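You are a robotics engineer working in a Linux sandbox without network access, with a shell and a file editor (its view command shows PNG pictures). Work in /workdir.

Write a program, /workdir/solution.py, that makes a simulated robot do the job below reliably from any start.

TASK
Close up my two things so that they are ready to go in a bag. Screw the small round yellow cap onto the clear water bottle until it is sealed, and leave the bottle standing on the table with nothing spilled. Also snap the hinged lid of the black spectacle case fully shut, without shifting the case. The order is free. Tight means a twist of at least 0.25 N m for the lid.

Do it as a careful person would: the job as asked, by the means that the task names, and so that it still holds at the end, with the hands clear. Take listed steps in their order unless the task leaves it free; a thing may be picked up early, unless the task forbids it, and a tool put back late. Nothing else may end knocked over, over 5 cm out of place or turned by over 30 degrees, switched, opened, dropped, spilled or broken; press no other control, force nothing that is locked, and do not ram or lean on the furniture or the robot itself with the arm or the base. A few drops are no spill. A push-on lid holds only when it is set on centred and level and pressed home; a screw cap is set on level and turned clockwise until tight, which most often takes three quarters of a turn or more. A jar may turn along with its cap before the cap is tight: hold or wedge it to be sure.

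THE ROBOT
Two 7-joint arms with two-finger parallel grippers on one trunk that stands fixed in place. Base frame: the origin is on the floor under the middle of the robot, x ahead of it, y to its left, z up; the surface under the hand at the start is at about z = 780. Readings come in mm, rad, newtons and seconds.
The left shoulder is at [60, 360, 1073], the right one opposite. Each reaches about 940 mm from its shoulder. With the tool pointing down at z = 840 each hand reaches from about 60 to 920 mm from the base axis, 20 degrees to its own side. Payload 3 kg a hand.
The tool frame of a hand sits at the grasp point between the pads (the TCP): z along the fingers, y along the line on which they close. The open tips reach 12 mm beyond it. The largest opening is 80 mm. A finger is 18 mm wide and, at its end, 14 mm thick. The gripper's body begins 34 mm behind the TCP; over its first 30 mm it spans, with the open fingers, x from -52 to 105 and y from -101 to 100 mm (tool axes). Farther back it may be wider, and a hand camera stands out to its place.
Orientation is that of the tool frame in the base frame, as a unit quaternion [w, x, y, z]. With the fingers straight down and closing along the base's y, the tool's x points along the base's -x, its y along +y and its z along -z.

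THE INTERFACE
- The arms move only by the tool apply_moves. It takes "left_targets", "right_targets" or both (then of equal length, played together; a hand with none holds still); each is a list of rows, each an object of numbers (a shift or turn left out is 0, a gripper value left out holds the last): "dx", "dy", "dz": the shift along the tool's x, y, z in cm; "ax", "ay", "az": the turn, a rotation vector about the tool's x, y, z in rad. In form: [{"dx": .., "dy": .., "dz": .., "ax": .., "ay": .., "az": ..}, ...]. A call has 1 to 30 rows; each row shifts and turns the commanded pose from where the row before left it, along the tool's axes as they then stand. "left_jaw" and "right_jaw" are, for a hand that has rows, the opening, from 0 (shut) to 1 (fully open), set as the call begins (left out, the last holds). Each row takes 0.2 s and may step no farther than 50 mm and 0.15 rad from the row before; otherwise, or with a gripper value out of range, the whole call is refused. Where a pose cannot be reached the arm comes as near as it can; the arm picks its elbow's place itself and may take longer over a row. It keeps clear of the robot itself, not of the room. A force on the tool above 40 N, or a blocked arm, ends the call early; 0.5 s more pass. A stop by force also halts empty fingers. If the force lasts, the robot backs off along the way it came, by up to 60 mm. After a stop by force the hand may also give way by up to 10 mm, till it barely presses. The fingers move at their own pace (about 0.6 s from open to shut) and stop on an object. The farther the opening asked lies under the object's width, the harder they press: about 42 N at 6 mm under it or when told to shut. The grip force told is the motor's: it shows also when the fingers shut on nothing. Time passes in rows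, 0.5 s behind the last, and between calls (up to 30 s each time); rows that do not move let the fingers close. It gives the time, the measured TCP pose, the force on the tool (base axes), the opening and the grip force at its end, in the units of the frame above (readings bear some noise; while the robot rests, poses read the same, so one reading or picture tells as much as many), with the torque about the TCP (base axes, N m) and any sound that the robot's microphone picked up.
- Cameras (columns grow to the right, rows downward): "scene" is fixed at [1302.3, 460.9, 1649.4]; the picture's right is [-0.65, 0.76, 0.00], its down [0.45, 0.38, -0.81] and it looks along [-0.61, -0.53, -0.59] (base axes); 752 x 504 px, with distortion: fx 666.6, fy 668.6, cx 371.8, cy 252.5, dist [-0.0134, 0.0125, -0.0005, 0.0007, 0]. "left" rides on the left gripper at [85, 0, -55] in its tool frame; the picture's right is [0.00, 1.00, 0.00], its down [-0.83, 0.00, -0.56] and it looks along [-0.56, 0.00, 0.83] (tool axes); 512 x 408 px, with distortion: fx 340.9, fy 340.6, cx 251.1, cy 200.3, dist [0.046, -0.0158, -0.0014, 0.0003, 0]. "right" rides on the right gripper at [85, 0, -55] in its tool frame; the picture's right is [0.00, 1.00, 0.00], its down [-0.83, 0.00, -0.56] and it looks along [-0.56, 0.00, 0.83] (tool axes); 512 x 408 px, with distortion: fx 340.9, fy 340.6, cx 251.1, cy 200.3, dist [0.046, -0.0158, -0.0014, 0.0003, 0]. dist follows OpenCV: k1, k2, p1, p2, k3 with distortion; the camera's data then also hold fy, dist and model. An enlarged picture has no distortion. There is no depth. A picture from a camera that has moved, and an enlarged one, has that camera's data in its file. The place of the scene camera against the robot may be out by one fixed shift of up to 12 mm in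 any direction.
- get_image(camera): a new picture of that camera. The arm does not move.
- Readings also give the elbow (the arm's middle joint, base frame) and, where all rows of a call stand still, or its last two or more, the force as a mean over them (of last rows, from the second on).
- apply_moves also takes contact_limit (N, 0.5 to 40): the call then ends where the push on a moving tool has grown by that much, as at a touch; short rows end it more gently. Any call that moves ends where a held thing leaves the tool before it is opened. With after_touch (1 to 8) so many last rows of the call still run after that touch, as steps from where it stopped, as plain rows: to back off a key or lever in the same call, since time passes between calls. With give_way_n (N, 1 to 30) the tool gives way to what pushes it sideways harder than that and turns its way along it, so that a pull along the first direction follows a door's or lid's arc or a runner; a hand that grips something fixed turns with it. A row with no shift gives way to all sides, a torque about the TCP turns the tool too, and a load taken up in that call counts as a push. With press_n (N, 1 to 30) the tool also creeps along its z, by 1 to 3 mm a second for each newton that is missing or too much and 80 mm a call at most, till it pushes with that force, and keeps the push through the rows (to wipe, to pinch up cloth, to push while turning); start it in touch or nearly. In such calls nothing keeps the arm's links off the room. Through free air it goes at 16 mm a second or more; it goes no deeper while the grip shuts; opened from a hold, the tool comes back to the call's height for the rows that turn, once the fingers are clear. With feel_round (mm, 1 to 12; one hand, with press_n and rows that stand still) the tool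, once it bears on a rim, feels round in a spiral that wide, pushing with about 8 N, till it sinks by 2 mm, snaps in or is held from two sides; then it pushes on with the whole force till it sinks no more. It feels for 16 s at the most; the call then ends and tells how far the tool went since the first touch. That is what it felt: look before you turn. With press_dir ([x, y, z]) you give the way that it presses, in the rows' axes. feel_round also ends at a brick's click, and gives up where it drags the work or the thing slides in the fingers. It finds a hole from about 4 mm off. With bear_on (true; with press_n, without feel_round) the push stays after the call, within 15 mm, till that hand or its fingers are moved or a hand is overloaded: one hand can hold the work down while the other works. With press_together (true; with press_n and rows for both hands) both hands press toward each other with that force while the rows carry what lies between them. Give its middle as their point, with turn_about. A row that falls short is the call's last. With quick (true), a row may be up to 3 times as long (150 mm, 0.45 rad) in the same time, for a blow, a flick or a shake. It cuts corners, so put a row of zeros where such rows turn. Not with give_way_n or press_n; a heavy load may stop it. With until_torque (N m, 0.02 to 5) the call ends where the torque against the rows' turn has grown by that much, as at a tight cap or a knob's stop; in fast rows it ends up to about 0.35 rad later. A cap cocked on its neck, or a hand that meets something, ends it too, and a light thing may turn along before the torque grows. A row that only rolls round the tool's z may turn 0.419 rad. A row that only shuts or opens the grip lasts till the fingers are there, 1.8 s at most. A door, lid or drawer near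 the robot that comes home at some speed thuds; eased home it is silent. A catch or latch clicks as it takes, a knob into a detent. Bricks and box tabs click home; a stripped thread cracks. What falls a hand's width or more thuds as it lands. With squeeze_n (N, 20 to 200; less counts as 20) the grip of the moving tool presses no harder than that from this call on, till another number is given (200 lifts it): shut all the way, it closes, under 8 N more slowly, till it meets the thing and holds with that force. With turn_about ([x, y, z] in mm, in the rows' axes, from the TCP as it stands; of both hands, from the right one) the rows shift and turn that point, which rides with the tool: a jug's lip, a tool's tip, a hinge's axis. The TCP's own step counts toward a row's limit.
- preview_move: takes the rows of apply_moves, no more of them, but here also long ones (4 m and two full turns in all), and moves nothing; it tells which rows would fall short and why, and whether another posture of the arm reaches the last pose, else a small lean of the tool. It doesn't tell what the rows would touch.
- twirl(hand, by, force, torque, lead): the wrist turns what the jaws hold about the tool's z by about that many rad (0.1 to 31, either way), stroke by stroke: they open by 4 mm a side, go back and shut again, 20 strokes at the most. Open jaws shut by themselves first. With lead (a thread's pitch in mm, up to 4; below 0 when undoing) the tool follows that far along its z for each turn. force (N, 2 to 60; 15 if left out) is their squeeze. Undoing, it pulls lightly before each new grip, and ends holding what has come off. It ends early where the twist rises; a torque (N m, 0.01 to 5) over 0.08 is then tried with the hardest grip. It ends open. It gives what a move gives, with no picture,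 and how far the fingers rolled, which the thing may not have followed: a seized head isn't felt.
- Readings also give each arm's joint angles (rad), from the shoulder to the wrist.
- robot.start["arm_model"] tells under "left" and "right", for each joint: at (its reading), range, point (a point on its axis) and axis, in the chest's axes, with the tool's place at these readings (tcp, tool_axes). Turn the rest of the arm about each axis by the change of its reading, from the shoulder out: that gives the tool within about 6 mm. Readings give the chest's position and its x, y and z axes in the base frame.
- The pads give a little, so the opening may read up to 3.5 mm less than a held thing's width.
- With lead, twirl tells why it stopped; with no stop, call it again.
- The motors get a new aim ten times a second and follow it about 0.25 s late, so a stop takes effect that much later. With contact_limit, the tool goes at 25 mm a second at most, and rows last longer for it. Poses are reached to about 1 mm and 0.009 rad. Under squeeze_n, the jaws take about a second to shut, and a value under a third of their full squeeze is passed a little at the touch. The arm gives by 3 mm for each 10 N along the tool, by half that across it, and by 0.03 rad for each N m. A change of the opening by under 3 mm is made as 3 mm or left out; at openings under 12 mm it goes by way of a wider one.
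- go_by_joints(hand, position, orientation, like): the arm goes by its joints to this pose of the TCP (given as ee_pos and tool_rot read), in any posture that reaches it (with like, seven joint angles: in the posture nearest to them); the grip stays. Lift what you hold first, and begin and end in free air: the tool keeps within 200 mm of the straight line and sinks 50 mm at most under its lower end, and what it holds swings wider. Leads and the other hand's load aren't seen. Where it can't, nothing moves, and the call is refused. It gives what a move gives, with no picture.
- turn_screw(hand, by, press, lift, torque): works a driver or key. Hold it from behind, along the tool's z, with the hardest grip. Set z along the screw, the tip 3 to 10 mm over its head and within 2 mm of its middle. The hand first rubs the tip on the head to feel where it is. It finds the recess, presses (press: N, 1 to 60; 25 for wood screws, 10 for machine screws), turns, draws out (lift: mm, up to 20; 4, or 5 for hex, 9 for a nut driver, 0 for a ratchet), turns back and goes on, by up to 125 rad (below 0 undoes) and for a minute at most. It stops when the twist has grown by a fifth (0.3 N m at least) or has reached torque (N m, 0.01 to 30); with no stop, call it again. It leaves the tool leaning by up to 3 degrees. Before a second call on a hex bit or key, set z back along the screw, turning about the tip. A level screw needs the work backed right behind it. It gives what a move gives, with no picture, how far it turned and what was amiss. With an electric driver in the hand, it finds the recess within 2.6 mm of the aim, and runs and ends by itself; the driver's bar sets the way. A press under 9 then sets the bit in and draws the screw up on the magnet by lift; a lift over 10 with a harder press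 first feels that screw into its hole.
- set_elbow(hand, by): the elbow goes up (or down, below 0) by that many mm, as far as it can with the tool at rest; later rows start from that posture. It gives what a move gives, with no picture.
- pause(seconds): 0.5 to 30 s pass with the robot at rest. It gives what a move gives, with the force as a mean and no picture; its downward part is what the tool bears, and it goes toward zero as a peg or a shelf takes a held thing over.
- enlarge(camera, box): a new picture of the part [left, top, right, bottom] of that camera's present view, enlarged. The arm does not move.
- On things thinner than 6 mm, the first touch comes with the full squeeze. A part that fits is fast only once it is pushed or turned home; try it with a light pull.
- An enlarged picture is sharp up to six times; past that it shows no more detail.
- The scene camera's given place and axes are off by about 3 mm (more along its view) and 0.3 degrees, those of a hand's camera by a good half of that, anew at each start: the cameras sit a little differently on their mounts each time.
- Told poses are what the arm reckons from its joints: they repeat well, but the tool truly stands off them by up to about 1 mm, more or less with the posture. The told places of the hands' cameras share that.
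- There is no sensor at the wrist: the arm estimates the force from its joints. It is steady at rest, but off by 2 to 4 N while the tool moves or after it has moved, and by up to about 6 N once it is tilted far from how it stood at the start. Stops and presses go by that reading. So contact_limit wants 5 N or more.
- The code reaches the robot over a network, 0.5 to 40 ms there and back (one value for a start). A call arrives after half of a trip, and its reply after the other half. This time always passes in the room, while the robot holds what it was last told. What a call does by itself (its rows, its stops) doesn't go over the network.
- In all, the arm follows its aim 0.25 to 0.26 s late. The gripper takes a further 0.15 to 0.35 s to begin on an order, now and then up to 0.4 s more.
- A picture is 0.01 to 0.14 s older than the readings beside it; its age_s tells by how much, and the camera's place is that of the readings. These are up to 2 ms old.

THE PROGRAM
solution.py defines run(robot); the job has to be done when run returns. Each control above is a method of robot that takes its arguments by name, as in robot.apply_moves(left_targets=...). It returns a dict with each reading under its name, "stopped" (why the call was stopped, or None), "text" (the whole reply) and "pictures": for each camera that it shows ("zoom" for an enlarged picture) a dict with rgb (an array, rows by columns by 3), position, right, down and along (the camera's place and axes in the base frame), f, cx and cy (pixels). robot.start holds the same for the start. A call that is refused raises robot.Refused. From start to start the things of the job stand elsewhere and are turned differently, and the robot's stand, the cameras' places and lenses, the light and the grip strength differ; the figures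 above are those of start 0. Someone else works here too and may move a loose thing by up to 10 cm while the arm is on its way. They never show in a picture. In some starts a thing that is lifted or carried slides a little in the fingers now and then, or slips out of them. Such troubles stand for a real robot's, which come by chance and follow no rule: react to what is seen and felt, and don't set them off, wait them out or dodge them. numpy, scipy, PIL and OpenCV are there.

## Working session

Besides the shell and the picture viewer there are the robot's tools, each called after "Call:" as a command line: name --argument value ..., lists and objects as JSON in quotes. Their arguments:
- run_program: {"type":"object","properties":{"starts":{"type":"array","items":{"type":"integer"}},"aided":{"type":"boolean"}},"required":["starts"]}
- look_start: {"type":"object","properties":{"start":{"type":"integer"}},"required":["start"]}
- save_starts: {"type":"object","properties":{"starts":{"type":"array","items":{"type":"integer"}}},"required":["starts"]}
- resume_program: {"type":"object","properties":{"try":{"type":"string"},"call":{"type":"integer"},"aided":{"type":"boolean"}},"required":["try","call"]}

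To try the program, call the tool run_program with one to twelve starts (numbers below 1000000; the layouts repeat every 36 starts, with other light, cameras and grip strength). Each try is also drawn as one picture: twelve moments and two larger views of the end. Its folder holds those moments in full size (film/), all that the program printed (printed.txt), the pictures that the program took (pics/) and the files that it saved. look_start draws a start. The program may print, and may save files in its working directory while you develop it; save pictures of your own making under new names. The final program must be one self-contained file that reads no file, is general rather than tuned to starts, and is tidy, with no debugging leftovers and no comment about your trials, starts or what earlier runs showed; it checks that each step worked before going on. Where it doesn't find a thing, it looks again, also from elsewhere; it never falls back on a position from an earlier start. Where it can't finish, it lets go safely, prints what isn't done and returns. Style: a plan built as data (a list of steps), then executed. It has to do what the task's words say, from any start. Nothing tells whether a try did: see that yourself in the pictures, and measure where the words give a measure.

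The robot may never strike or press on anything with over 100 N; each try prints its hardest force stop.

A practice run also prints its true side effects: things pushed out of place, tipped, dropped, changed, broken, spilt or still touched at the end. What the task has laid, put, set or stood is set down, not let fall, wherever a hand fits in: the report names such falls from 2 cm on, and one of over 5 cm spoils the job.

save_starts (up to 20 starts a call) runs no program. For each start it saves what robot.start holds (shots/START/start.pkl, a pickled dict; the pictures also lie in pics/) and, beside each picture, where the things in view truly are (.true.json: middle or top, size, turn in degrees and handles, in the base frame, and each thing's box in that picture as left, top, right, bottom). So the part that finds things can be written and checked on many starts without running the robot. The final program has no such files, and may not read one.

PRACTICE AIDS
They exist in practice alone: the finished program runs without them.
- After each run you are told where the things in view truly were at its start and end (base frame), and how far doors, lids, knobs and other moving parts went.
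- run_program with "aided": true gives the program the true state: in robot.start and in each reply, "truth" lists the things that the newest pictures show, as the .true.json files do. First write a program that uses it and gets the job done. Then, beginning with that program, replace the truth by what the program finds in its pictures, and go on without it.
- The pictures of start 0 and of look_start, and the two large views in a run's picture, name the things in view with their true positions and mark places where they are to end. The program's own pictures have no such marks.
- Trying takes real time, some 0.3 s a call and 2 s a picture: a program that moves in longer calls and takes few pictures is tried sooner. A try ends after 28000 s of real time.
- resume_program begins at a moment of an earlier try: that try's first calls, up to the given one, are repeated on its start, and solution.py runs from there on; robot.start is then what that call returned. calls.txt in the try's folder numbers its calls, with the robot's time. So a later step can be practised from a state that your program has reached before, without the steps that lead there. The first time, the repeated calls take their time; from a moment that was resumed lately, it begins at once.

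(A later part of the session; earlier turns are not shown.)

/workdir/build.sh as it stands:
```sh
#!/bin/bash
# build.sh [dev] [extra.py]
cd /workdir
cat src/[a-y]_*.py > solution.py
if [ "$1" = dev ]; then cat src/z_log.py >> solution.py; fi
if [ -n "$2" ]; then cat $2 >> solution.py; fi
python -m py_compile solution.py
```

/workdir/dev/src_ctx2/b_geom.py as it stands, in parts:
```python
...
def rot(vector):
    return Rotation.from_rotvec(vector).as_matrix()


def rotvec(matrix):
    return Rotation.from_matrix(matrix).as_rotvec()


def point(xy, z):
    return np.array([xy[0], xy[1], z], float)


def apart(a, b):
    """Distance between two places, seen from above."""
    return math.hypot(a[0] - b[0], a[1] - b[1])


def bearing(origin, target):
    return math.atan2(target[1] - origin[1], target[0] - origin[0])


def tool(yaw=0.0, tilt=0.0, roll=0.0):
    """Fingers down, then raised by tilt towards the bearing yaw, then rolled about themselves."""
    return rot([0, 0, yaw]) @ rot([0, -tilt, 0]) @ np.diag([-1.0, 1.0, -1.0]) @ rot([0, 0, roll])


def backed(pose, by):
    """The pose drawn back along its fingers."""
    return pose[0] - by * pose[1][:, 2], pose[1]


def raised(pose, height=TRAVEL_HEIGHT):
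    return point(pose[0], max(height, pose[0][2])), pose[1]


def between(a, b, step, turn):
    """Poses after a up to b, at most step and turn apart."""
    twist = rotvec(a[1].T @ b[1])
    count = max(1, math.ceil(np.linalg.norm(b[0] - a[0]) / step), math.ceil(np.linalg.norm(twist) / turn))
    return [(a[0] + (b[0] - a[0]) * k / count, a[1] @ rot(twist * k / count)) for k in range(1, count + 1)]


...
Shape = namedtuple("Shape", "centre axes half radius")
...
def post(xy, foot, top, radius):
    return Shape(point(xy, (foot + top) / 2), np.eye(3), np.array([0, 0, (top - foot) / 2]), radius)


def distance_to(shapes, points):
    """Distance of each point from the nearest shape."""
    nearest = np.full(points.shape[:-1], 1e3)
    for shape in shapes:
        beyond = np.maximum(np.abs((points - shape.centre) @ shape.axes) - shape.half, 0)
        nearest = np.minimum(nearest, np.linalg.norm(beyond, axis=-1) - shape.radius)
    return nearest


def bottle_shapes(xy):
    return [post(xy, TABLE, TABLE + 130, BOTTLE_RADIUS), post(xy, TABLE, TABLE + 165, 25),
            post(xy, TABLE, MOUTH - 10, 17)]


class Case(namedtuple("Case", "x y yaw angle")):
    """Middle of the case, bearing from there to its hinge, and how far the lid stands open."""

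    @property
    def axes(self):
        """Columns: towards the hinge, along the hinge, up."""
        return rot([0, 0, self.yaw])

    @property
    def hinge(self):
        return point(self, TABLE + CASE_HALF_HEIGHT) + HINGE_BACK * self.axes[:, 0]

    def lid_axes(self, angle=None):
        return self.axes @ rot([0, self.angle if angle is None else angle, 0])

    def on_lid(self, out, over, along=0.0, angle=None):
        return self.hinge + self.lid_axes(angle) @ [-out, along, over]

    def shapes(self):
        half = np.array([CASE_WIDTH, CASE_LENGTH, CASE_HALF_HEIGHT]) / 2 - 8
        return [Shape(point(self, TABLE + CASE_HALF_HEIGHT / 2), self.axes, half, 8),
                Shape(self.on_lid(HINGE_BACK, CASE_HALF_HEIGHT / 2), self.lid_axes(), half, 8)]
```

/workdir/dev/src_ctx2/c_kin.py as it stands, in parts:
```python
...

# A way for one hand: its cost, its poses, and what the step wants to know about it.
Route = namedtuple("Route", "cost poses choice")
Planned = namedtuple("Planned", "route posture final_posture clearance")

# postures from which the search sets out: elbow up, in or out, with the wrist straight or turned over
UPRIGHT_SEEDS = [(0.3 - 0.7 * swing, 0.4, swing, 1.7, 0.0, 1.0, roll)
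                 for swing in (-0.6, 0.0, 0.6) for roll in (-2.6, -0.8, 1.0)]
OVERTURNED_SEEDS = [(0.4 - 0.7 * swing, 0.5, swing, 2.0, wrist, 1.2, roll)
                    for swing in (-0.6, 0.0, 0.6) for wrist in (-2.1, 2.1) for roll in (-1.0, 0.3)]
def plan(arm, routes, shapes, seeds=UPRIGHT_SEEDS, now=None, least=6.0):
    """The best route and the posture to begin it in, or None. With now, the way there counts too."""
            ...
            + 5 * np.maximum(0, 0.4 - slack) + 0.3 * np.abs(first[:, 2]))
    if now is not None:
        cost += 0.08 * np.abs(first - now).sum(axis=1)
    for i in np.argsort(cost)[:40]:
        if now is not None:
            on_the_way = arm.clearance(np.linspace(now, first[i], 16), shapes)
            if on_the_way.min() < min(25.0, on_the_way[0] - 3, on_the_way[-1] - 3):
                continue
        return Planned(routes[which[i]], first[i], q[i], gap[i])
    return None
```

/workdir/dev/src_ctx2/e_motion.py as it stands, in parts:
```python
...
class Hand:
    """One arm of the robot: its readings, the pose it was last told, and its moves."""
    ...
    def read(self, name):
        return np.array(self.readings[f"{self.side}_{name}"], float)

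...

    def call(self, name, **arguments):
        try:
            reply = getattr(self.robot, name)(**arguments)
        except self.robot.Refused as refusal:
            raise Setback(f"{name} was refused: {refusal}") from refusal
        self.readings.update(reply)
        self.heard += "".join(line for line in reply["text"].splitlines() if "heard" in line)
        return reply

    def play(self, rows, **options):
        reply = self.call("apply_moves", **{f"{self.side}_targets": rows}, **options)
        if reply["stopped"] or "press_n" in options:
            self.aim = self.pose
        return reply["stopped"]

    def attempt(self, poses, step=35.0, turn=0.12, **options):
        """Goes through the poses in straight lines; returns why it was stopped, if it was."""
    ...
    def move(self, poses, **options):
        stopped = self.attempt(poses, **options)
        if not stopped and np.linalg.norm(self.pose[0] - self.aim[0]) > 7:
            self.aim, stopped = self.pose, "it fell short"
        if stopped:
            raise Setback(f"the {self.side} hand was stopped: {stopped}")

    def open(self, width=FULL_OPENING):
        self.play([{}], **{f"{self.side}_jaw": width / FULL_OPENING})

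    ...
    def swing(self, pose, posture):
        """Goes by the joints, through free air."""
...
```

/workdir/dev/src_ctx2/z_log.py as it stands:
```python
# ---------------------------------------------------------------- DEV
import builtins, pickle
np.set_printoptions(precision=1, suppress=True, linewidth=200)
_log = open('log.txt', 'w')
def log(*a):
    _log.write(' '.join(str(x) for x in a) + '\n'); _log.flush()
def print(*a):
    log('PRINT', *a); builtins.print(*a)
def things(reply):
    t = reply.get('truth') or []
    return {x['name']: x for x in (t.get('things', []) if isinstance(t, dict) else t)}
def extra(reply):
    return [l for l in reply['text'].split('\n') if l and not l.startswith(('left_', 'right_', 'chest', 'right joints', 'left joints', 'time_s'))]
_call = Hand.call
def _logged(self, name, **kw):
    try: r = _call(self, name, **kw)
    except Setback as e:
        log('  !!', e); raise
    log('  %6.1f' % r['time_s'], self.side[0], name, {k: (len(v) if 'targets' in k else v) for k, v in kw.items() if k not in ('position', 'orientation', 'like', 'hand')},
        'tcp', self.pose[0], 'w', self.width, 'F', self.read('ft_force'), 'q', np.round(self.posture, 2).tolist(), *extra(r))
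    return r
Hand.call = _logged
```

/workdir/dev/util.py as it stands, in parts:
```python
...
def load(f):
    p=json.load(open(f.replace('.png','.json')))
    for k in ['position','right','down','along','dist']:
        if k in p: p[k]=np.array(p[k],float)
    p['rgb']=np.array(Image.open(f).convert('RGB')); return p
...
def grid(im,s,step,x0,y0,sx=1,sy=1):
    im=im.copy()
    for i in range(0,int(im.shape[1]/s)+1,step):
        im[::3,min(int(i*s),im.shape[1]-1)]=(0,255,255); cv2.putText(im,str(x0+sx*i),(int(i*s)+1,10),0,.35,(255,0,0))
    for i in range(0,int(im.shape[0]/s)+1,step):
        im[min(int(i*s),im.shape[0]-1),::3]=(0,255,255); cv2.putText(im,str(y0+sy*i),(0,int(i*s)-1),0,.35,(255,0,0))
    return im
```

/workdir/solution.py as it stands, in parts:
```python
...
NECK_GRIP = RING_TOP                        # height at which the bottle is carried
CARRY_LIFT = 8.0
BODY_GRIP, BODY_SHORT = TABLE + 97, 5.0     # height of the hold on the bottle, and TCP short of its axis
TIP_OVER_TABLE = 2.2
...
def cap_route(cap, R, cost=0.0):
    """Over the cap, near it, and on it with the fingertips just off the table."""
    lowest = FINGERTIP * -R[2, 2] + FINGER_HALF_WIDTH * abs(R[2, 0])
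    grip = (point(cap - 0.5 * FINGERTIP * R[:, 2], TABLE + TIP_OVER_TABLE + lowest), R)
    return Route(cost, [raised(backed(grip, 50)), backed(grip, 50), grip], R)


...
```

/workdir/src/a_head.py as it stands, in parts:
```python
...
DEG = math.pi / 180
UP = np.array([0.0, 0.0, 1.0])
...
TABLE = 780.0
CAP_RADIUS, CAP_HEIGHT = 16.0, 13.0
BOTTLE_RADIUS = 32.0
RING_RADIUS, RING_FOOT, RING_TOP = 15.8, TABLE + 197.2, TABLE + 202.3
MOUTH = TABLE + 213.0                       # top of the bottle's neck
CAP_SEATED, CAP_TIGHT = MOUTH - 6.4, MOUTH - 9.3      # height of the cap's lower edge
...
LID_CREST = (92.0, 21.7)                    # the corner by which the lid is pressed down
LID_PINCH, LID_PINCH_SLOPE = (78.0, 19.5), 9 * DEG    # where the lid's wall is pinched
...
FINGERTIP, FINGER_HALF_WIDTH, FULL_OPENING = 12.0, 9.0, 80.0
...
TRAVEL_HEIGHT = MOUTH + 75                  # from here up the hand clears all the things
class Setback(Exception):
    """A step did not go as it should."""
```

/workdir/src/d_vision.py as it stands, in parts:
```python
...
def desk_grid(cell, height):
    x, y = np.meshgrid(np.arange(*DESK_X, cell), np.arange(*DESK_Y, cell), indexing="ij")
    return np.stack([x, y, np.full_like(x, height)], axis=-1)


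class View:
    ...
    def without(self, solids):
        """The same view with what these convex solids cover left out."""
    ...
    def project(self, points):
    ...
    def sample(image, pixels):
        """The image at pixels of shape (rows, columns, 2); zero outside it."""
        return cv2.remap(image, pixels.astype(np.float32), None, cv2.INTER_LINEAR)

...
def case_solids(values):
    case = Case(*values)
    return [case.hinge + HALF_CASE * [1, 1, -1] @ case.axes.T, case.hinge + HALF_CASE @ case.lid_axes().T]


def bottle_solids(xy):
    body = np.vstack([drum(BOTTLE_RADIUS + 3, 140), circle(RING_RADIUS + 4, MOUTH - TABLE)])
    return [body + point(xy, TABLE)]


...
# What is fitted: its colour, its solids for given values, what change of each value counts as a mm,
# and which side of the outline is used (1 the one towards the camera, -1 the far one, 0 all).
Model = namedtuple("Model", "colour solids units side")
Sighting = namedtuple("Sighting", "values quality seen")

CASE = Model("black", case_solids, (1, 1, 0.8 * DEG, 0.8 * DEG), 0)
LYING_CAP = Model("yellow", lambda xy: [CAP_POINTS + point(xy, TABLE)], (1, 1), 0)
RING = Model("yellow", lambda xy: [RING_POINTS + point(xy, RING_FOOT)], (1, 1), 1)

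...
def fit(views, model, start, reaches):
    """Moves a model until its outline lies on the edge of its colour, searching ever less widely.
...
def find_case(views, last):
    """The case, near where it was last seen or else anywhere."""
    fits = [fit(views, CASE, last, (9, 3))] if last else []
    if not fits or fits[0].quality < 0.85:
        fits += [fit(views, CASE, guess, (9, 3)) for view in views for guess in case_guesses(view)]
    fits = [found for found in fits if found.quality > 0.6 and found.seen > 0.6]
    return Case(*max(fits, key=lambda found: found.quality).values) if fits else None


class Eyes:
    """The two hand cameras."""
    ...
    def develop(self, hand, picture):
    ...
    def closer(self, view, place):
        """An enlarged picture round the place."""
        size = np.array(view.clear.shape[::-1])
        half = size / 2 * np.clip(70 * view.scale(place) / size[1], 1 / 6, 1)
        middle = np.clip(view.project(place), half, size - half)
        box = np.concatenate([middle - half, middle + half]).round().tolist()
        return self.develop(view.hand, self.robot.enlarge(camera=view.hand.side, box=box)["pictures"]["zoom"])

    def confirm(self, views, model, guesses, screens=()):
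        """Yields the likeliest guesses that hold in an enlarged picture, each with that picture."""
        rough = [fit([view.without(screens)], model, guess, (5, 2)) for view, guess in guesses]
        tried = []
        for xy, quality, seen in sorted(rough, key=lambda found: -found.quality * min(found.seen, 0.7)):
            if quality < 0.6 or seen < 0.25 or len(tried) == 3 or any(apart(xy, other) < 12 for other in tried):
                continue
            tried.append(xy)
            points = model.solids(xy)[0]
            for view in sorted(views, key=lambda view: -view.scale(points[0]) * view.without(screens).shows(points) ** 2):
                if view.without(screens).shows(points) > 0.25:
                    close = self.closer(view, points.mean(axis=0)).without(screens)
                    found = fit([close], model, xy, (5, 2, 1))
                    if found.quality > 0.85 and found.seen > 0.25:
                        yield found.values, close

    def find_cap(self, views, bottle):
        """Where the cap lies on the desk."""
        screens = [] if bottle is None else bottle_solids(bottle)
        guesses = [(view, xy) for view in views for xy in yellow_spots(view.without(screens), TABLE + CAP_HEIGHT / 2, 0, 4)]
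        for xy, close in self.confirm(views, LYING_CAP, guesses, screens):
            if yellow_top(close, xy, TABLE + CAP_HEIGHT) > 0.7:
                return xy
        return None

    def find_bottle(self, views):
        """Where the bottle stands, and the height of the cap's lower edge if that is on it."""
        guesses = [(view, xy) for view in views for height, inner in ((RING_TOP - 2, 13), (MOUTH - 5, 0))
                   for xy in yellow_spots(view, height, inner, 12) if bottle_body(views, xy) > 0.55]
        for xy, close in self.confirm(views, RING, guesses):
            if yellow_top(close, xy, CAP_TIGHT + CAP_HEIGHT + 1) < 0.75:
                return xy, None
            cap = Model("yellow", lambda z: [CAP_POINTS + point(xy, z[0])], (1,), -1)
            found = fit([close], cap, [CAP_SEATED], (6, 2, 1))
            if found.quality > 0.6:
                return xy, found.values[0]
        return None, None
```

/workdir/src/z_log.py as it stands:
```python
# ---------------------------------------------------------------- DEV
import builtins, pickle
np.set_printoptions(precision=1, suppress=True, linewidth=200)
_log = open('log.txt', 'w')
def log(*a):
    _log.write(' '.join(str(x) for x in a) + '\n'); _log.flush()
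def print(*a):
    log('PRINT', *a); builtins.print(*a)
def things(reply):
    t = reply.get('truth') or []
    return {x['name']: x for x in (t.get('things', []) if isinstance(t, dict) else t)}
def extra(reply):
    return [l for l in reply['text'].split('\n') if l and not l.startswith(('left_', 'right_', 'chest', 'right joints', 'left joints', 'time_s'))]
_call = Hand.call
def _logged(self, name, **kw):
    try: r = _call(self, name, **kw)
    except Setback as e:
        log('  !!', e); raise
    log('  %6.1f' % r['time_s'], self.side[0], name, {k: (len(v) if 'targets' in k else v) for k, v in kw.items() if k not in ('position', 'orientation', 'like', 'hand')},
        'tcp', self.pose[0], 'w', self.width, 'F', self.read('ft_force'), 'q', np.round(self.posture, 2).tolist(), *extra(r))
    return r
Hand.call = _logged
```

View /tmp/m.png

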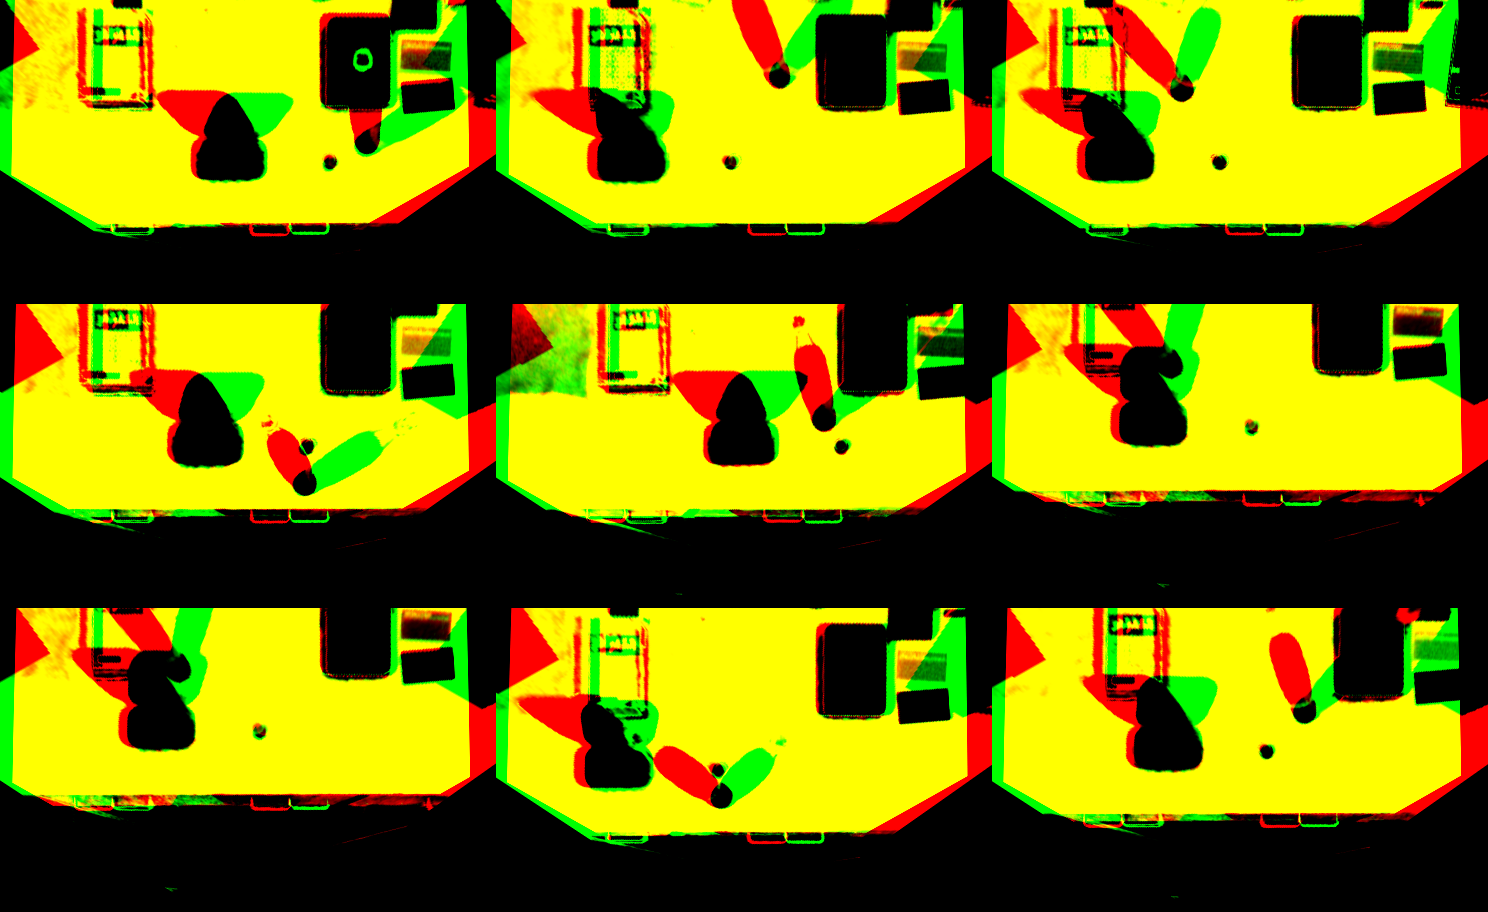

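```bash
cd /workdir && python - <<'E'
p='src/d_vision.py'; s=open(p).read()
s=s.replace("if quality < 0.6 or seen < 0.25 or len(tried) == 3 or","if quality < 0.5 or seen < 0.25 or len(tried) == 4 or")
s=s.replace("if found.quality > 0.85 and found.seen > 0.25:","if found.quality > model.least and found.seen > 0.25:")
s=s.replace('''# and which side of the outline is used (1 the one towards the camera, -1 the far one, 0 all).
Model = namedtuple("Model", "colour solids units side")''','''# which side of the outline is used (1 the camera's, -1 the far one, 0 all), and the least quality.
Model = namedtuple("Model", "colour solids units side least")''')
s=s.replace("(1, 1, 0.8 * DEG, 0.8 * DEG), 0)","(1, 1, 0.8 * DEG, 0.8 * DEG), 0, 0.6)").replace("(1, 1), 0)\nRING","(1, 1), 0, 0.87)\nRING").replace("RING_FOOT)], (1, 1), 1)","RING_FOOT)], (1, 1), 1, 0.75)")
s=s.replace("(1,), -1)\n","(1,), -1, 0.6)\n").replace("            if found.quality > 0.6:\n                return xy, found","            if found.quality > cap.least:\n                return xy, found").replace("if found.quality > 0.6 and found.seen > 0.6]","if found.quality > CASE.least and found.seen > 0.6]")
open(p,'w').write(s)

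p='src/c_kin.py'; s=open(p).read()
s=s.replace('''# A way for one hand: its cost, its poses, and what the step wants to know about it.
Route = namedtuple("Route", "cost poses choice")
Planned = namedtuple("Planned", "route posture final_posture clearance")
''','''# A way for one hand: its cost and its poses, of which the first is in free air.
Route = namedtuple("Route", "cost poses")
Planned = namedtuple("Planned", "cost route posture final_posture")
''')
s=s.replace("return Planned(routes[which[i]], first[i], q[i], gap[i])","return Planned(cost[i], routes[which[i]], first[i], q[i])")
open(p,'w').write(s)
E
cat > src/f_routes.py <<'E'
# ---------------------------------------------------------------- routes: the ways to do each thing

BACK_OFF = 55.0                             # how far a hand comes and goes along its fingers
NECK_GRIP, CAPPED_GRIP = RING_TOP, RING_TOP + 6       # heights at which the bottle is carried
CARRY_LIFT = 8.0
BODY_GRIP, BODY_SHORT = TABLE + 97, 5.0     # height of the hold on the bottle, and TCP short of its axis
TIP_OVER_TABLE = 2.2
SCREW_GRIP = 13.6                           # the TCP over the lower edge of the cap that it turns
LID_LOW = 66 * DEG                          # from here on the lid can be pressed down from above


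def way_in(pose):
    return [raised(backed(pose, BACK_OFF)), backed(pose, BACK_OFF), pose]


def way_out(pose):
    return way_in(pose)[1::-1]


def tip_depth(R):
    """How far the fingertips reach below the TCP."""
    return FINGERTIP * -R[2, 2] + FINGER_HALF_WIDTH * abs(R[2, 0])


def leaning_tools(arm, place, tilts, turns):
    """(cost, rotation) of tools that close level: upright all round, or leaning away from the shoulder."""
    out = bearing(arm.shoulder, place)
    tools = [(abs(turn) / 200, tool(out + turn * DEG)) for turn in range(-180, 180, 30)]
    for tilt in tilts:
        tools += [(0.3 + tilt / 15 + abs(turn) / 60 + roll / 4, tool(out + turn * DEG, tilt * DEG, roll))
                  for turn in turns for roll in (0.0, math.pi)]
    return tools


def carry_routes(arm, path, height):
    """Onto the bottle's neck, along the path just off the table without turning it, down, and away."""
    routes = []
    for cost, R in leaning_tools(arm, path[0], (10, 20, 30, 38, 46), (-30, 0, 30)):
        put = (point(path[-1], height), R)
        carry = [(point(xy, height + CARRY_LIFT), R) for xy in path]
        routes.append(Route(cost, [*way_in((point(path[0], height), R)), *carry, put, *way_out(put)]))
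    return routes


def cap_grip(cap, R):
    """Astride the cap, with the fingertips just off the table."""
    return point(cap - 0.5 * FINGERTIP * R[:2, 2], TABLE + TIP_OVER_TABLE + tip_depth(R)), R


def cap_routes(arm, cap, bottle):
    """Onto the cap, back up, and over to above the bottle's mouth with the cap kept level."""
    routes = []
    turn = rot((bearing(arm.shoulder, bottle) - bearing(arm.shoulder, cap)) * UP)
    for cost, R in leaning_tools(arm, cap, (6, 12, 20, 28, 36), (-45, -20, 0, 20, 45)):
        grip = cap_grip(cap, R)
        place, turned = cap_grip(bottle, turn @ R)
        over = (place + (MOUTH + 15 - TABLE) * UP, turned)
        routes.append(Route(cost, [*way_in(grip), *way_out(grip), raised(over), over]))
    return routes


def hold_grip(bottle, R):
    return backed((point(bottle, BODY_GRIP), R), BODY_SHORT)


def hold_route(bottle, R):
    """Down beside the bottle and up to it; its last part, where the hand closes in, isn't listed."""
    grip = hold_grip(bottle, R)
    return Route(0.0, [*way_in(grip)[:2], backed(grip, 25)])


HOLD_TOOLS = [tool(yaw * DEG, math.pi / 2, math.pi) for yaw in range(-120, 31, 15)]     # level, camera on top


def screw_route(arm, bottle):
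    """Upright onto the seated cap, with room to turn both ways."""
    out = bearing(arm.shoulder, bottle)
    turns = [(point(bottle, CAP_SEATED + SCREW_GRIP), tool(out + turn * DEG)) for turn in (45, -45, 135)]
    return Route(0.0, way_in(turns[0]) + turns[1:])


def swing_route(case, roll, along, lead, end):
    """Astride the lid's wall, round its hinge, and off it. Far out, the hand leads the lid a little."""
    side = np.array([[0, 0, 1], [roll, 0, 0], [0, roll, 0]], float)
    arc = [(case.on_lid(*LID_PINCH, along, angle), case.lid_axes(angle - LID_PINCH_SLOPE) @ side)
           for angle in np.linspace(case.angle - lead, end, 10)]
    grip = (case.on_lid(*LID_PINCH, along, case.angle - lead / 2), arc[0][1])
    cost = lead / (3 * DEG) + abs(along) / 40 + (end - 54 * DEG) / (6 * DEG)
    return Route(cost, [*way_in(grip), *arc, *way_out(arc[-1])])


def swing_routes(case):
    return [swing_route(case, roll, along, lead * DEG, end * DEG)
            for roll in (1, -1) for along in (0, 25, -25) for lead in (0, 3, 6, 9, 12, 16, 22) for end in (54, 60)
            if case.angle - lead * DEG > end * DEG]


def press_routes(arm, case):
    """Shut fingertips on the lid's crest, round the hinge with it all the way down."""
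    tools = [(0.0, tool(case.yaw + turn * DEG)) for turn in (90, -90)]
    tools += [(1 + cost, R) for cost, R in leaning_tools(arm, case, (8, 16, 24), (0,))]
    tips = [case.on_lid(*LID_CREST, angle=a) + 4 * case.axes[:, 0] for a in np.linspace(case.angle + 6 * DEG, 0, 14)]
    routes = []
    for cost, R in tools:
        arc = [(point(tip - FINGERTIP * R[:, 2], tip[2] + tip_depth(R)), R) for tip in tips]
        routes.append(Route(cost, [*way_in(arc[0]), *arc[1:]]))
    return routes


# ---------------------------------------------------------------- the desk top

class DeskTop:
    """A map of the bare wood, on which the bottle may stand or be carried."""

    CELL = 4.0

    def __init__(self):
        self.grid = desk_grid(self.CELL, TABLE)
        self.bare = np.zeros(self.grid.shape[:2], bool)

    def update(self, views, solids):
        """Takes over what the views show beside these solids."""
        shown, covered = np.zeros_like(self.bare), np.zeros_like(self.bare)
        for view in views:
            pixels = view.project(self.grid)
            clear = view.sample(cv2.erode(view.without(solids).clear, np.ones((7, 7))), pixels) > 0.9
            shown |= clear
            covered |= clear & (view.sample(view.maps["wood"], pixels) < 0.5)
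        _, patches, stats, _ = cv2.connectedComponentsWithStats(covered.astype(np.uint8))
        covered &= stats[patches, cv2.CC_STAT_AREA] > 5
        self.bare = np.where(shown, ~covered, self.bare)

    def distance(self, xy):
        return np.hypot(self.grid[..., 0] - xy[0], self.grid[..., 1] - xy[1])

    def free(self, xy, radius):
        self.bare |= self.distance(xy) < radius

    def room(self, shapes):
        """For each cell, how far it is from the desk's edge, from other things and from the shapes."""
        room = cv2.distanceTransform(np.pad(self.bare, 1).astype(np.uint8), cv2.DIST_L2, 5)[1:-1, 1:-1] * self.CELL
        return np.minimum.reduce([room] + [distance_to(shapes, self.grid + z * UP) for z in range(10, 130, 20)])

    def paths(self, start, room, allowed):
        """The cost of carrying the bottle to each cell, and a function that gives the path there."""
        cells = np.arange(room.size).reshape(room.shape)
        first = int(np.argmin(self.distance(start)))
        allowed = allowed & (room >= min(BOTTLE_RADIUS + 5, room.flat[first] - 1))
        toll = (1 + (np.maximum(0, BOTTLE_RADIUS + 35 - room) / 8) ** 2).ravel()
        edges = []
        for step in ((0, 1), (1, 0), (1, 1), (1, -1), (1, 2), (2, 1), (1, -2), (2, -1)):
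            both = allowed & np.roll(allowed, step, (0, 1))
            a, b = cells[both], np.roll(cells, step, (0, 1))[both]
            edges.append((self.CELL * math.hypot(*step) * (toll[a] + toll[b]) / 2, a, b))
        weight, a, b = map(np.concatenate, zip(*edges))
        cost, before = dijkstra(csr_matrix((weight, (a, b)), (room.size, room.size)), False, first, True)

        def path_to(cell):
            chain = [cell]
            while chain[-1] != first:
                chain.append(before[chain[-1]])
            places = self.grid.reshape(-1, 3)[:, :2]
            return [np.array(start), *places[chain[-5:1:-4]], places[cell]]
        return cost.reshape(room.shape), path_to


E
cat > src/g_job.py <<'E'
# ---------------------------------------------------------------- the job

# where the hands wait and look from, as (position, yaw, tilt) of the left one; the right one mirrors it
LOOKOUTS = [((450, 275, 1300), -0.5, 0.18), ((640, 380, 1300), -1.3, 0.0), ((430, 210, 1330), 0.15, 0.0)]
SHUT_LID = 4 * DEG
TWISTS = (0.44, 0.34)                       # N m: asked of the cap, and the least that will do


class Job:
    """What is known of the things, and the steps that close them up."""

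    def __init__(self, robot):
        readings = dict(robot.start)
        self.hands = self.left, self.right = [Hand(side, robot, readings) for side in ("left", "right")]
        self.eyes, self.desk = Eyes(robot, self.hands), DeskTop()
        self.case = self.bottle = self.cap = None       # as last seen; the cap only while it lies on the desk
        self.cap_height = None                          # of the cap's lower edge, while it is on the bottle
        self.home = None                                # where the bottle stood, while it stands elsewhere
        self.cap_route = self.cap_in_hand = None        # how the cap was taken, and where it sits in the tool frame
        self.surveyed = self.holding = self.snapped = self.tightened = False

    # ------------------------------------------------------------ how things stand

    @property
    def case_shut(self):
        return self.snapped and self.case is not None and abs(self.case.angle) < SHUT_LID

    @property
    def case_to_do(self):
        return self.case is not None and not self.case_shut

    @property
    def sealed(self):
        return self.tightened and self.cap_height is not None and self.cap_height < CAP_TIGHT + 1.5

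    @property
    def bottle_to_do(self):
        cap_known = any(known is not None for known in (self.cap, self.cap_height, self.cap_in_hand))
        return self.bottle is not None and cap_known and not self.sealed

    def undone(self):
        checks = [(self.case_shut, "the spectacle case is not snapped shut"),
                  (self.sealed, "the bottle is not sealed"),
                  (self.home is None, "the bottle is not back where it stood")]
        return [words for done, words in checks if not done]

    def other(self, hand):
        return self.right if hand is self.left else self.left

    def obstacles(self, hand, case=True, bottle=True):
        other = self.other(hand)
        shapes = other.arm.shapes(other.posture)
        if case and self.case is not None:
            shapes += self.case.shapes()
        if bottle and self.bottle is not None:
            shapes += bottle_shapes(self.bottle)
        return shapes

    # ------------------------------------------------------------ looking

    def look(self, *things):
        """Looks with both cameras and notes where the things are; returns the views and what wasn't found."""
        views, missing = [self.eyes.look(hand) for hand in self.hands], []
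        if "bottle" in things:
            bottle, cap_height = self.eyes.find_bottle(views)
            if bottle is None:
                missing.append("bottle")
            else:
                self.bottle, self.cap_height = bottle, cap_height
        screens = [] if self.bottle is None else bottle_solids(self.bottle)
        if "case" in things:
            case = find_case([view.without(screens) for view in views], self.case)
            self.case = case or self.case
            missing += [] if case else ["case"]
        if self.cap_height is not None:
            self.cap = None
        elif "cap" in things:
            cap = self.eyes.find_cap(views, screens)
            self.cap = self.cap if cap is None else cap
            missing += ["cap"] if cap is None else []
        return views, missing

    def require(self, thing, *others):
        if thing in self.look(thing, *others)[1]:
            raise Setback(f"the {thing} is not to be seen")

    def survey(self):
        """Finds the things afresh, from further lookouts if need be, and maps the bare desk."""
        self.case = self.bottle = self.cap = self.cap_height = None
        missing, views = ["bottle", "case", "cap"], []
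        for lookout in LOOKOUTS:
            for hand in self.hands:
                self.park(hand, lookout)
            more, missing = self.look(*missing)
            views += more
            if not missing:
                break
        solids = case_solids(self.case) if self.case else []
        solids += [] if self.bottle is None else bottle_solids(self.bottle)
        solids += [] if self.cap is None else LYING_CAP.solids(self.cap)
        self.desk.update(views, solids)
        for place, radius in ((self.bottle, BOTTLE_RADIUS + 12), (self.cap, CAP_RADIUS + 20)):
            if place is not None:
                self.desk.free(place, radius)
        for hand in self.hands:
            self.park(hand)
        self.surveyed = True

    # ------------------------------------------------------------ coming and going

    def park(self, hand, lookout=LOOKOUTS[0]):
        place, yaw, tilt = lookout
        side = 1 if hand is self.left else -1
        pose = (np.array(place, float) * [1, side, 1], tool(side * yaw, tilt))
        if not alike(pose, hand.pose):
            planned = plan(hand.arm, [Route(0.0, [pose])], self.obstacles(hand), now=hand.posture)
            if planned is None:
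                raise Setback(f"the {hand.side} hand has no way to its lookout")
            hand.swing(pose, planned.posture)

    def leave(self, hand):
        """Draws the hand back along its fingers and up into free air."""
        if hand.pose[0][2] < TRAVEL_HEIGHT - 10:
            hand.move(way_out(hand.pose))

    def come_over(self, hand, thing, routes, seeds=UPRIGHT_SEEDS, watch=("bottle", "case"), **ignored):
        """Goes to the start of the best route, looks again, and returns that route's poses as they now lie."""
        for _ in range(3):
            planned = plan(hand.arm, routes(), self.obstacles(hand, **ignored), seeds, hand.posture)
            if planned is None:
                break
            hand.swing(planned.route.poses[0], planned.posture)
            self.require(thing, *watch)
            near = [route for route in routes() if alike(route.poses[0], hand.pose)]
            planned = plan(hand.arm, near, self.obstacles(hand, **ignored), [hand.posture], least=3.0)
            if planned is not None:
                return planned.route.poses
        raise Setback(f"the {hand.side} hand has no way to the {thing}")

    def withdraw(self):
        """Puts down what the hands hold and takes them into free air."""
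        self.surveyed = self.holding = False
        if self.cap_in_hand is not None:
            self.cap_in_hand = None
            if self.right.width > CAP_RADIUS:
                self.right.attempt([raised(self.right.pose), *self.cap_route[:2]])
                self.right.attempt(self.cap_route[2:3], step=10, contact_limit=8)
        for hand in (self.right, self.left):
            if hand.width < FULL_OPENING - 3:
                hand.open(min(FULL_OPENING, hand.width + 25))
            if hand.pose[0][2] < TRAVEL_HEIGHT - 10:
                hand.attempt(way_out(hand.pose))

    # ------------------------------------------------------------ moving the bottle

    def best_hold(self, bottle):
        """A hold for the left hand that leaves the right one room to fetch the cap and screw it on."""
        left, right = self.left.arm, self.right.arm
        shapes = bottle_shapes(bottle) + (self.case._replace(angle=0.0).shapes() if self.case else [])
        work = [[screw_route(right, bottle)]] + ([] if self.cap is None else [cap_routes(right, self.cap, bottle)])
        if not all(plan(right, routes, shapes, least=10.0) for routes in work):
            return None
        holds = [plan(left, [hold_route(bottle, R)], shapes + [LOW_CLUTTER], OVERTURNED_SEEDS, least=8.0)
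                 for R in HOLD_TOOLS]
        for hold in sorted(filter(None, holds), key=lambda hold: hold.cost):
            if all(plan(right, routes, shapes + left.shapes(hold.final_posture), least=10.0) for routes in work):
                return hold
        return None

    def case_hand(self, bottle):
        """A hand that can close the case while the bottle stands there."""
        shapes = [] if bottle is None else bottle_shapes(bottle)
        low = self.case._replace(angle=min(self.case.angle, LID_LOW))
        for hand in sorted(self.hands, key=lambda hand: apart(hand.arm.shoulder, self.case)):
            work = [press_routes(hand.arm, low)] + ([swing_routes(self.case)] if self.case.angle > LID_LOW else [])
            if all(plan(hand.arm, routes, shapes, least=10.0) for routes in work):
                return hand
        return None

    def workable(self, bottle):
        return ((not self.bottle_to_do or self.best_hold(bottle) is not None)
                and (not self.case_to_do or self.case_hand(bottle) is not None))

    def choose_carry(self, score, acceptable):
        """The hand and the path to the acceptable place of the lowest score."""
        shapes = self.case.shapes() if self.case else []
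        room = self.desk.room(shapes + ([] if self.cap is None else [post(self.cap, TABLE, TABLE + 10, CAP_RADIUS)]))
        options = []
        for hand in self.hands:
            reach = self.desk.distance(hand.arm.shoulder)
            cost, path_to = self.desk.paths(self.bottle, room, reach < CARRY_REACH)
            scores = score(cost, room) + 0.3 * max(0.0, apart(self.bottle, hand.arm.shoulder) - 750)
            for _ in range(10):
                cell = int(np.argmin(scores))
                if np.isfinite(scores.flat[cell]):
                    options.append((scores.flat[cell], hand, path_to(cell)))
                    scores[self.desk.distance(options[-1][2][-1]) < 35] = np.inf
        for _, hand, path in sorted(options, key=lambda option: option[0]):
            if plan(hand.arm, carry_routes(hand.arm, path, NECK_GRIP), shapes, least=10.0) and acceptable(path[-1]):
                return hand, path
        raise Setback("there is no way to carry the bottle to a fitting place")

    def carry(self, hand, path):
        """Takes the bottle by its neck along the path, just off the table, and stands it down."""
        def routes():
            if apart(self.bottle, path[0]) > 15:
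                raise Setback("the bottle has been moved")
            return carry_routes(hand.arm, [self.bottle, *path[1:]], NECK_GRIP if self.cap_height is None else CAPPED_GRIP)
        hand.open(60)
        poses = self.come_over(hand, "bottle", routes, watch=("case", "cap"), bottle=False)
        hand.move(poses[:3], step=20)
        if not 20 < hand.grip(60) < 37:
            raise Setback("the fingers missed the bottle's neck")
        self.home = self.bottle if self.home is None else self.home
        try:
            hand.move(poses[3:4], step=4)
            hand.move(poses[4:-3], step=10)
        finally:
            hand.attempt([(point(hand.aim[0], poses[2][0][2] - 2), hand.aim[1])], step=2, contact_limit=6)
        hand.open(60)
        self.leave(hand)
        self.require("bottle")
        if apart(self.bottle, path[-1]) > 12:
            raise Setback("the bottle didn't come to stand where it should")
        hand.open()
        self.park(hand)

    def make_room(self):
        """Brings the bottle to where both hands can work, unless it stands there already."""
        def score(cost, room):
            reach = self.desk.distance(self.right.arm.shoulder)
            crowding = 0.0 if self.cap is None else np.maximum(0, 140 - self.desk.distance(self.cap))
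            scores = 0.5 * cost + 2 * np.maximum(0, reach - 740) + 2 * crowding + 3 * np.maximum(0, 90 - room)
            return np.where((room > BOTTLE_RADIUS + 28) & (reach < 795), scores, np.inf)
        if not self.workable(self.bottle):
            self.carry(*self.choose_carry(score, self.workable))

    def put_back(self):
        def score(cost, room):
            away = self.desk.distance(self.home)
            return np.where(np.isfinite(cost) & (away < 45), 10 * away + 8 * np.maximum(0, BOTTLE_RADIUS + 14 - room), np.inf)
        if apart(self.bottle, self.home) > 20:
            self.survey()
            if self.bottle is None:
                raise Setback("the bottle is not to be seen")
            self.carry(*self.choose_carry(score, lambda place: True))
        self.home = None

    # ------------------------------------------------------------ the case

    def hand_for_case(self):
        hand = self.case_hand(self.bottle)
        if hand is None:
            raise Setback("neither hand has a way to the case")
        self.park(self.other(hand))
        return hand

    def swing_lid(self):
        """Pinches the upright lid and brings it forward; pushing it there would slide the case."""
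        hand = self.hand_for_case()
        hand.open(52)
        poses = self.come_over(hand, "case", lambda: swing_routes(self.case), case=False)
        hand.move(poses[:2])
        hand.move(poses[2:3], step=15)
        if hand.grip(30) > 16:
            raise Setback("the fingers missed the lid's wall")
        hand.move(poses[3:-2], step=6, turn=0.06)
        hand.open(52)
        hand.move(poses[-2:], step=25)
        self.case = self.case._replace(angle=55 * DEG)
        self.require("case")
        if self.case.angle > LID_LOW:
            raise Setback("the lid didn't come along")

    def press_lid(self):
        """Presses the lid down with the fingertips, ever harder until its catch clicks."""
        hand = self.hand_for_case()
        hand.open(0)
        poses = self.come_over(hand, "case", lambda: press_routes(hand.arm, self.case), case=False)
        hand.heard = ""
        hand.move(poses[:3])
        hand.attempt(poses[3:], step=8)
        for force in (8, 18, 30):
            hand.play([{}] * 6, press_n=force, press_dir=hand.downward)
            if "click" in hand.heard:
                break
        self.snapped = hand.pose[0][2] < poses[-1][0][2] + 3
        self.leave(hand)
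        hand.open()
        self.park(hand)
        self.case = self.case._replace(angle=0.0)
        self.require("case")
        if not self.case_shut:
            raise Setback("the lid didn't stay down")

    # ------------------------------------------------------------ the bottle

    def hold_bottle(self):
        hand, hold = self.left, self.best_hold(self.bottle)
        if hold is None:
            raise Setback("the hands have no room at the bottle")
        R, planned_for = hold.route.poses[0][1], self.bottle

        def routes():
            if apart(self.bottle, planned_for) > 15:
                raise Setback("the bottle has been moved")
            return [hold_route(self.bottle, R)]
        self.park(self.right)
        hand.open()
        poses = self.come_over(hand, "bottle", routes, [hold.posture], watch=("case", "cap"))
        hand.move(poses[:2])
        hand.move([hold_grip(self.bottle, R)], step=15)
        if not 45 < hand.grip(25) < 68:
            raise Setback("the fingers missed the bottle")
        self.holding = True

    def take_cap(self):
        hand = self.right
        hand.open(56)
        poses = self.come_over(hand, "cap", lambda: cap_routes(hand.arm, self.cap, self.bottle), watch=("case",))
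        hand.move(poses[:2])
        cap = self.eyes.find_cap([self.eyes.look(hand)], bottle_solids(self.bottle))
        if cap is None or apart(cap, self.cap) > 10:
            raise Setback("the cap is no longer where it was")
        poses[2] = cap_grip(cap, poses[2][1])
        hand.move([backed(poses[2], 25), poses[2]], step=15)
        if abs(hand.grip(25) - 2 * CAP_RADIUS) > 4.5:
            raise Setback("the fingers missed the cap")
        place, R = hand.pose
        self.cap, self.cap_route, self.cap_in_hand = None, poses, (point(cap, TABLE) - place) @ R * [1, 0, 1]

    def seat_cap(self):
        """Takes the cap over the mouth, centres it by eye, and presses it onto the neck."""
        hand = self.right
        hand.move(self.cap_route[3:], step=25)
        R = hand.aim[1]

        def with_cap_at(height):
            return point(self.bottle, height) - R @ self.cap_in_hand, R
        view = self.eyes.look(hand)
        ring = fit([self.eyes.closer(view, point(self.bottle, MOUTH))], RING, self.bottle, (5, 2, 1))
        if ring.quality < RING.least or ring.seen < 0.4:
            raise Setback("the bottle's neck is not to be seen under the cap")
        self.bottle = ring.values
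        hand.move([with_cap_at(MOUTH + 8), with_cap_at(MOUTH + 1)], step=6)
        seated = with_cap_at(CAP_SEATED + 2)[0][2]
        hand.play([{}] * 8, press_n=8, press_dir=hand.downward)
        if hand.pose[0][2] > seated:
            hand.play([{}] * 3, press_n=10, press_dir=hand.downward, feel_round=5)
        if hand.pose[0][2] > seated:
            raise Setback("the cap didn't go down over the neck")
        hand.open(50)
        self.cap_in_hand = None
        self.leave(hand)
        self.require("bottle")
        if self.cap_height is None:
            raise Setback("the cap didn't stay on the neck")

    def screw_cap(self):
        """Turns the cap until the twist rises, and sees that it has come all the way down."""
        hand = self.right
        hand.open(50)
        poses = self.come_over(hand, "bottle", lambda: [screw_route(hand.arm, self.bottle)], watch=())
        if self.cap_height is None:
            raise Setback("the cap is no longer on the bottle")
        hand.move([poses[0], (point(self.bottle, self.cap_height + SCREW_GRIP), poses[0][1])], step=20)
        self.tightened = any(hand.twirl(8.0, twist) for twist in TWISTS)
        self.leave(hand)
        self.require("bottle")
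        if not self.sealed:
            raise Setback("the cap didn't come down tight")

    def let_go(self):
        self.right.open()
        self.park(self.right)
        self.left.open()
        self.holding = False
        self.leave(self.left)
        self.park(self.left)

    def check(self):
        self.survey()
        if self.undone():
            raise Setback("; ".join(self.undone()))


# A step: what it does, the part of the job that it serves, when it is due, and the method that does it.
Step = namedtuple("Step", "words part due act")

PLAN = [
    Step("find the things", "looking", lambda job: not job.surveyed, Job.survey),
    Step("make room to work", "room", lambda job: job.bottle is not None, Job.make_room),
    Step("bring the lid forward", "case", lambda job: job.case_to_do and job.case.angle > LID_LOW, Job.swing_lid),
    Step("snap the lid shut", "case", lambda job: job.case_to_do, Job.press_lid),
    Step("hold the bottle", "bottle", lambda job: job.bottle_to_do, Job.hold_bottle),
    Step("take the cap", "bottle", lambda job: job.holding and job.cap is not None, Job.take_cap),
    Step("set the cap on the neck", "bottle", lambda job: job.cap_in_hand is not None, Job.seat_cap),
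    Step("screw the cap tight", "bottle", lambda job: job.holding and not job.sealed, Job.screw_cap),
    Step("let go of the bottle", "bottle", lambda job: job.holding, Job.let_go),
    Step("put the bottle back", "return", lambda job: job.home is not None and job.bottle is not None, Job.put_back),
    Step("check the result", "checking", lambda job: True, Job.check),
]
TRIES = {"looking": 3, "room": 5, "case": 4, "bottle": 6, "return": 4, "checking": 2}


def run(robot):
    """Works through the plan; after a setback, lets go, looks afresh and takes up what is still due."""
    job, setbacks = Job(robot), Counter()
    while setbacks["looking"] < TRIES["looking"]:
        try:
            for step in PLAN:
                if setbacks[step.part] < TRIES[step.part] and step.due(job):
                    step.act(job)
            break
        except Setback as setback:
            print(f"Could not {step.words}: {setback}.")
            setbacks[step.part] += 1
            job.withdraw()
    print("Not done: " + "; ".join(job.undone()) + "." if job.undone() else "The bottle is sealed and the case is shut.")
E
python - <<'E'
p='/workdir/src/b_geom.py'; s=open(p).read()
s=s.replace('''def between(a, b''','''def alike(a, b):
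    return np.linalg.norm(a[0] - b[0]) < 20 and np.linalg.norm(rotvec(a[1].T @ b[1])) < 0.09


def between(a, b''')
s=s.replace('''def distance_to(''','''LOW_CLUTTER = Shape(np.array([0.0, 0.0, TABLE]), np.eye(3), np.array([2e3, 2e3, 22.0]), 0.0)      # books and the like


def distance_to(''')
open(p,'w').write(s)
p='/workdir/src/f_routes.py'; s=open(p).read()
s=s.replace("CARRY_LIFT = 8.0\n","CARRY_LIFT, CARRY_REACH = 8.0, 925.0\n")
open(p,'w').write(s)
p='/workdir/src/d_vision.py'; s=open(p).read()
s=s.replace('''    def find_cap(self, views, bottle):
        """Where the cap lies on the desk."""
        screens = [] if bottle is None else bottle_solids(bottle)
''','''    def find_cap(self, views, screens):
        """Where the cap lies on the desk."""
''')
open(p,'w').write(s)
p='/workdir/src/e_motion.py'; s=open(p).read()
s=s.replace('''    def call(self''','''    @property
    def downward(self):
        """Straight down, in the tool's axes."""
        return (-UP @ self.aim[1]).tolist()

    def call(self''')
s=s.rstrip()+'''

    def twirl(self, by, twist):
        """Screws on what lies between the fingers; tells whether the twist rose to that many N m."""
        self.play([{}], squeeze_n=200)
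        reply = self.call("twirl", hand=self.side, by=by, force=20, torque=twist, lead=CAP_PITCH)
        self.aim = self.pose
        return "torque asked for" in reply["text"]


'''
open(p,'w').write(s)
p='/workdir/src/a_head.py'; s=open(p).read()
s=s.replace("CAP_RADIUS, CAP_HEIGHT = 16.0, 13.0","CAP_RADIUS, CAP_HEIGHT, CAP_PITCH = 16.0, 13.0, 3.0")
open(p,'w').write(s)
E
grep -n "twirl" runs/013*/log.txt | cut -c1-600; cat >> src/z_log.py <<'E'
import time as _time, traceback
def _truth(reply):
    T = things(reply); o = []
    for n, k in (('water bottle', 'B'), ('lid', 'cap'), ('spectacle case', 'case'), ('spectacle case lid', 'L')):
        if n in T: o.append('%s %s' % (k, {a: b for a, b in T[n].items() if a in ('centre', 'top', 'turn', 'turned', 'angle', 'turn_deg')}))
    return ' '.join(o)
_look = Job.look
def _l(self, *a):
    t = _time.process_time(); r = _look(self, *a)
    log('  LOOK', a, 'missing', r[1], 'case', self.case and np.array(self.case) / [1, 1, DEG, DEG], 'bottle', self.bottle, 'capz', self.cap_height and round(self.cap_height, 2), 'cap', self.cap, 'cpu %.1f' % (_time.process_time() - t))
    return r
Job.look = _l
_elook = Eyes.look
def _el(self, hand):
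    r = self.robot.get_image(camera=hand.side)
    if r.get('truth'): log('     truth', hand.side[0], _truth(r))
    return self.develop(hand, r['pictures'][hand.side])
Eyes.look = _el
def _wrap(step):
    def act(job):
        log('STEP', step.words); t = _time.process_time()
        try: step.act(job)
        finally: log('  cpu %.1f' % (_time.process_time() - t))
    return step._replace(act=act)
PLAN = [_wrap(s) for s in PLAN]
E
./build.sh dev; python -c "
import json,glob
print(json.load(open(glob.glob('/workdir/shots/0/pics/*scene.true.json')[0])))"
```

```text
62:>> twirl {'hand': 'right', 'by': 8.0, 'force': 20, 'torque': 0.3, 'lead': 3} [] 
65:## twirled 0.3 {'wat': ([622.0, 83.0, 887.0], -90.0, 0), 'lid': ([621.0, 82.0, 990.0], -63.0, 0)} w 51.9 47.7 F [-0.7, 0.7, -0.5] T [-0.01, -0.09, -0.07] tcp [620.7  81.8 997.6]
66:>> twirl {'hand': 'right', 'by': 8.0, 'force': 20, 'torque': 0.5, 'lead': 3} [] 
69:## twirled 0.5 {'wat': ([622.0, 83.0, 887.0], -90.0, 0), 'lid': ([622.0, 82.0, 990.0], -73.0, 0)} w 51.9 48.0 F [-0.3, -0.5, 0.2] T [0.14, -0.06, -0.01] tcp [620.4  82.1 997.4]
70:>> twirl {'hand': 'right', 'by': 8.0, 'force': 20, 'torque': 0.7, 'lead': 3} [] 
73:## twirled 0.7 {'wat': ([622.0, 83.0, 887.0], -90.0, 0), 'lid': ([622.0, 82.0, 990.0], -73.0, 0)} w 51.9 47.7 F [-0.1, 0.8, 0.1] T [-0.14, 0.01, -0.15] tcp [621.6  82.7 997. ]
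74:>> twirl {'hand': 'right', 'by': 8.0, 'force': 20, 'torque': 1.0, 'lead': 3} [] 
77:## twirled 1.0 {'wat': ([622.0, 83.0, 887.0], -90.0, 0), 'lid': ([621.0, 84.0, 990.0], -73.0, 0)} w 51.9 47.7 F [-0.2, 0.0, -0.4] T [-0.03, 0.07, -0.18] tcp [621.5  85.2 997.3]
78:>> twirl {'hand': 'right', 'by': 8.0, 'force': 20, 'torque': 1.5, 'lead': 3} [] 
81:## twirled 1.5 {'wat': ([621.0, 83.0, 887.0], -90.0, 0), 'lid': ([622.0, 84.0, 990.0], -73.0, 0)} w 51.9 48.2 F [-0.4, 1.2, -1.4] T [-0.16, 0.02, 0.07] tcp [619.4  83.2 997.3]
{'time_s': 0.0, 'things': [{'name': 'water bottle', 'centre': [740.0, -298.0, 886.0], 'size': [64.0, 64.0, 213.0], 'yaw': -172.0, 'tilt': 0, 'foot_top_z': [780.0, 993.0], 'box': [234, 237, 277, 344]}, {'name': 'spectacle case lid', 'centre': [765.0, 44.0, 848.0], 'handles': [[762.0, 44.0, 898.0]], 'moves': 'turns', 'axis': [0.0, 1.0, 0.0], 'pivot': [741.0, 44.0, 801.0], 'now': 100.0, 'shut_open': [0.0, 100.0], 'box': [356, 365, 444, 446]}, {'name': 'spectacle case', 'centre': [690.0, 44.0, 790.0], 'size': [165.0, 100.0, 21.0], 'yaw': -90.0, 'tilt': 0, 'foot_top_z': [780.0, 801.0], 'box': [386, 368, 474, 444]}]}
```

```bash
cd /workdir && sed -i "s/if n in T: o.append.*/if n in T: o.append('%s %s' % (k, [T[n][a] for a in ('centre', 'yaw', 'tilt', 'now') if a in T[n]]))/" src/z_log.py && ./build.sh dev
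```

```text
(no output)
```

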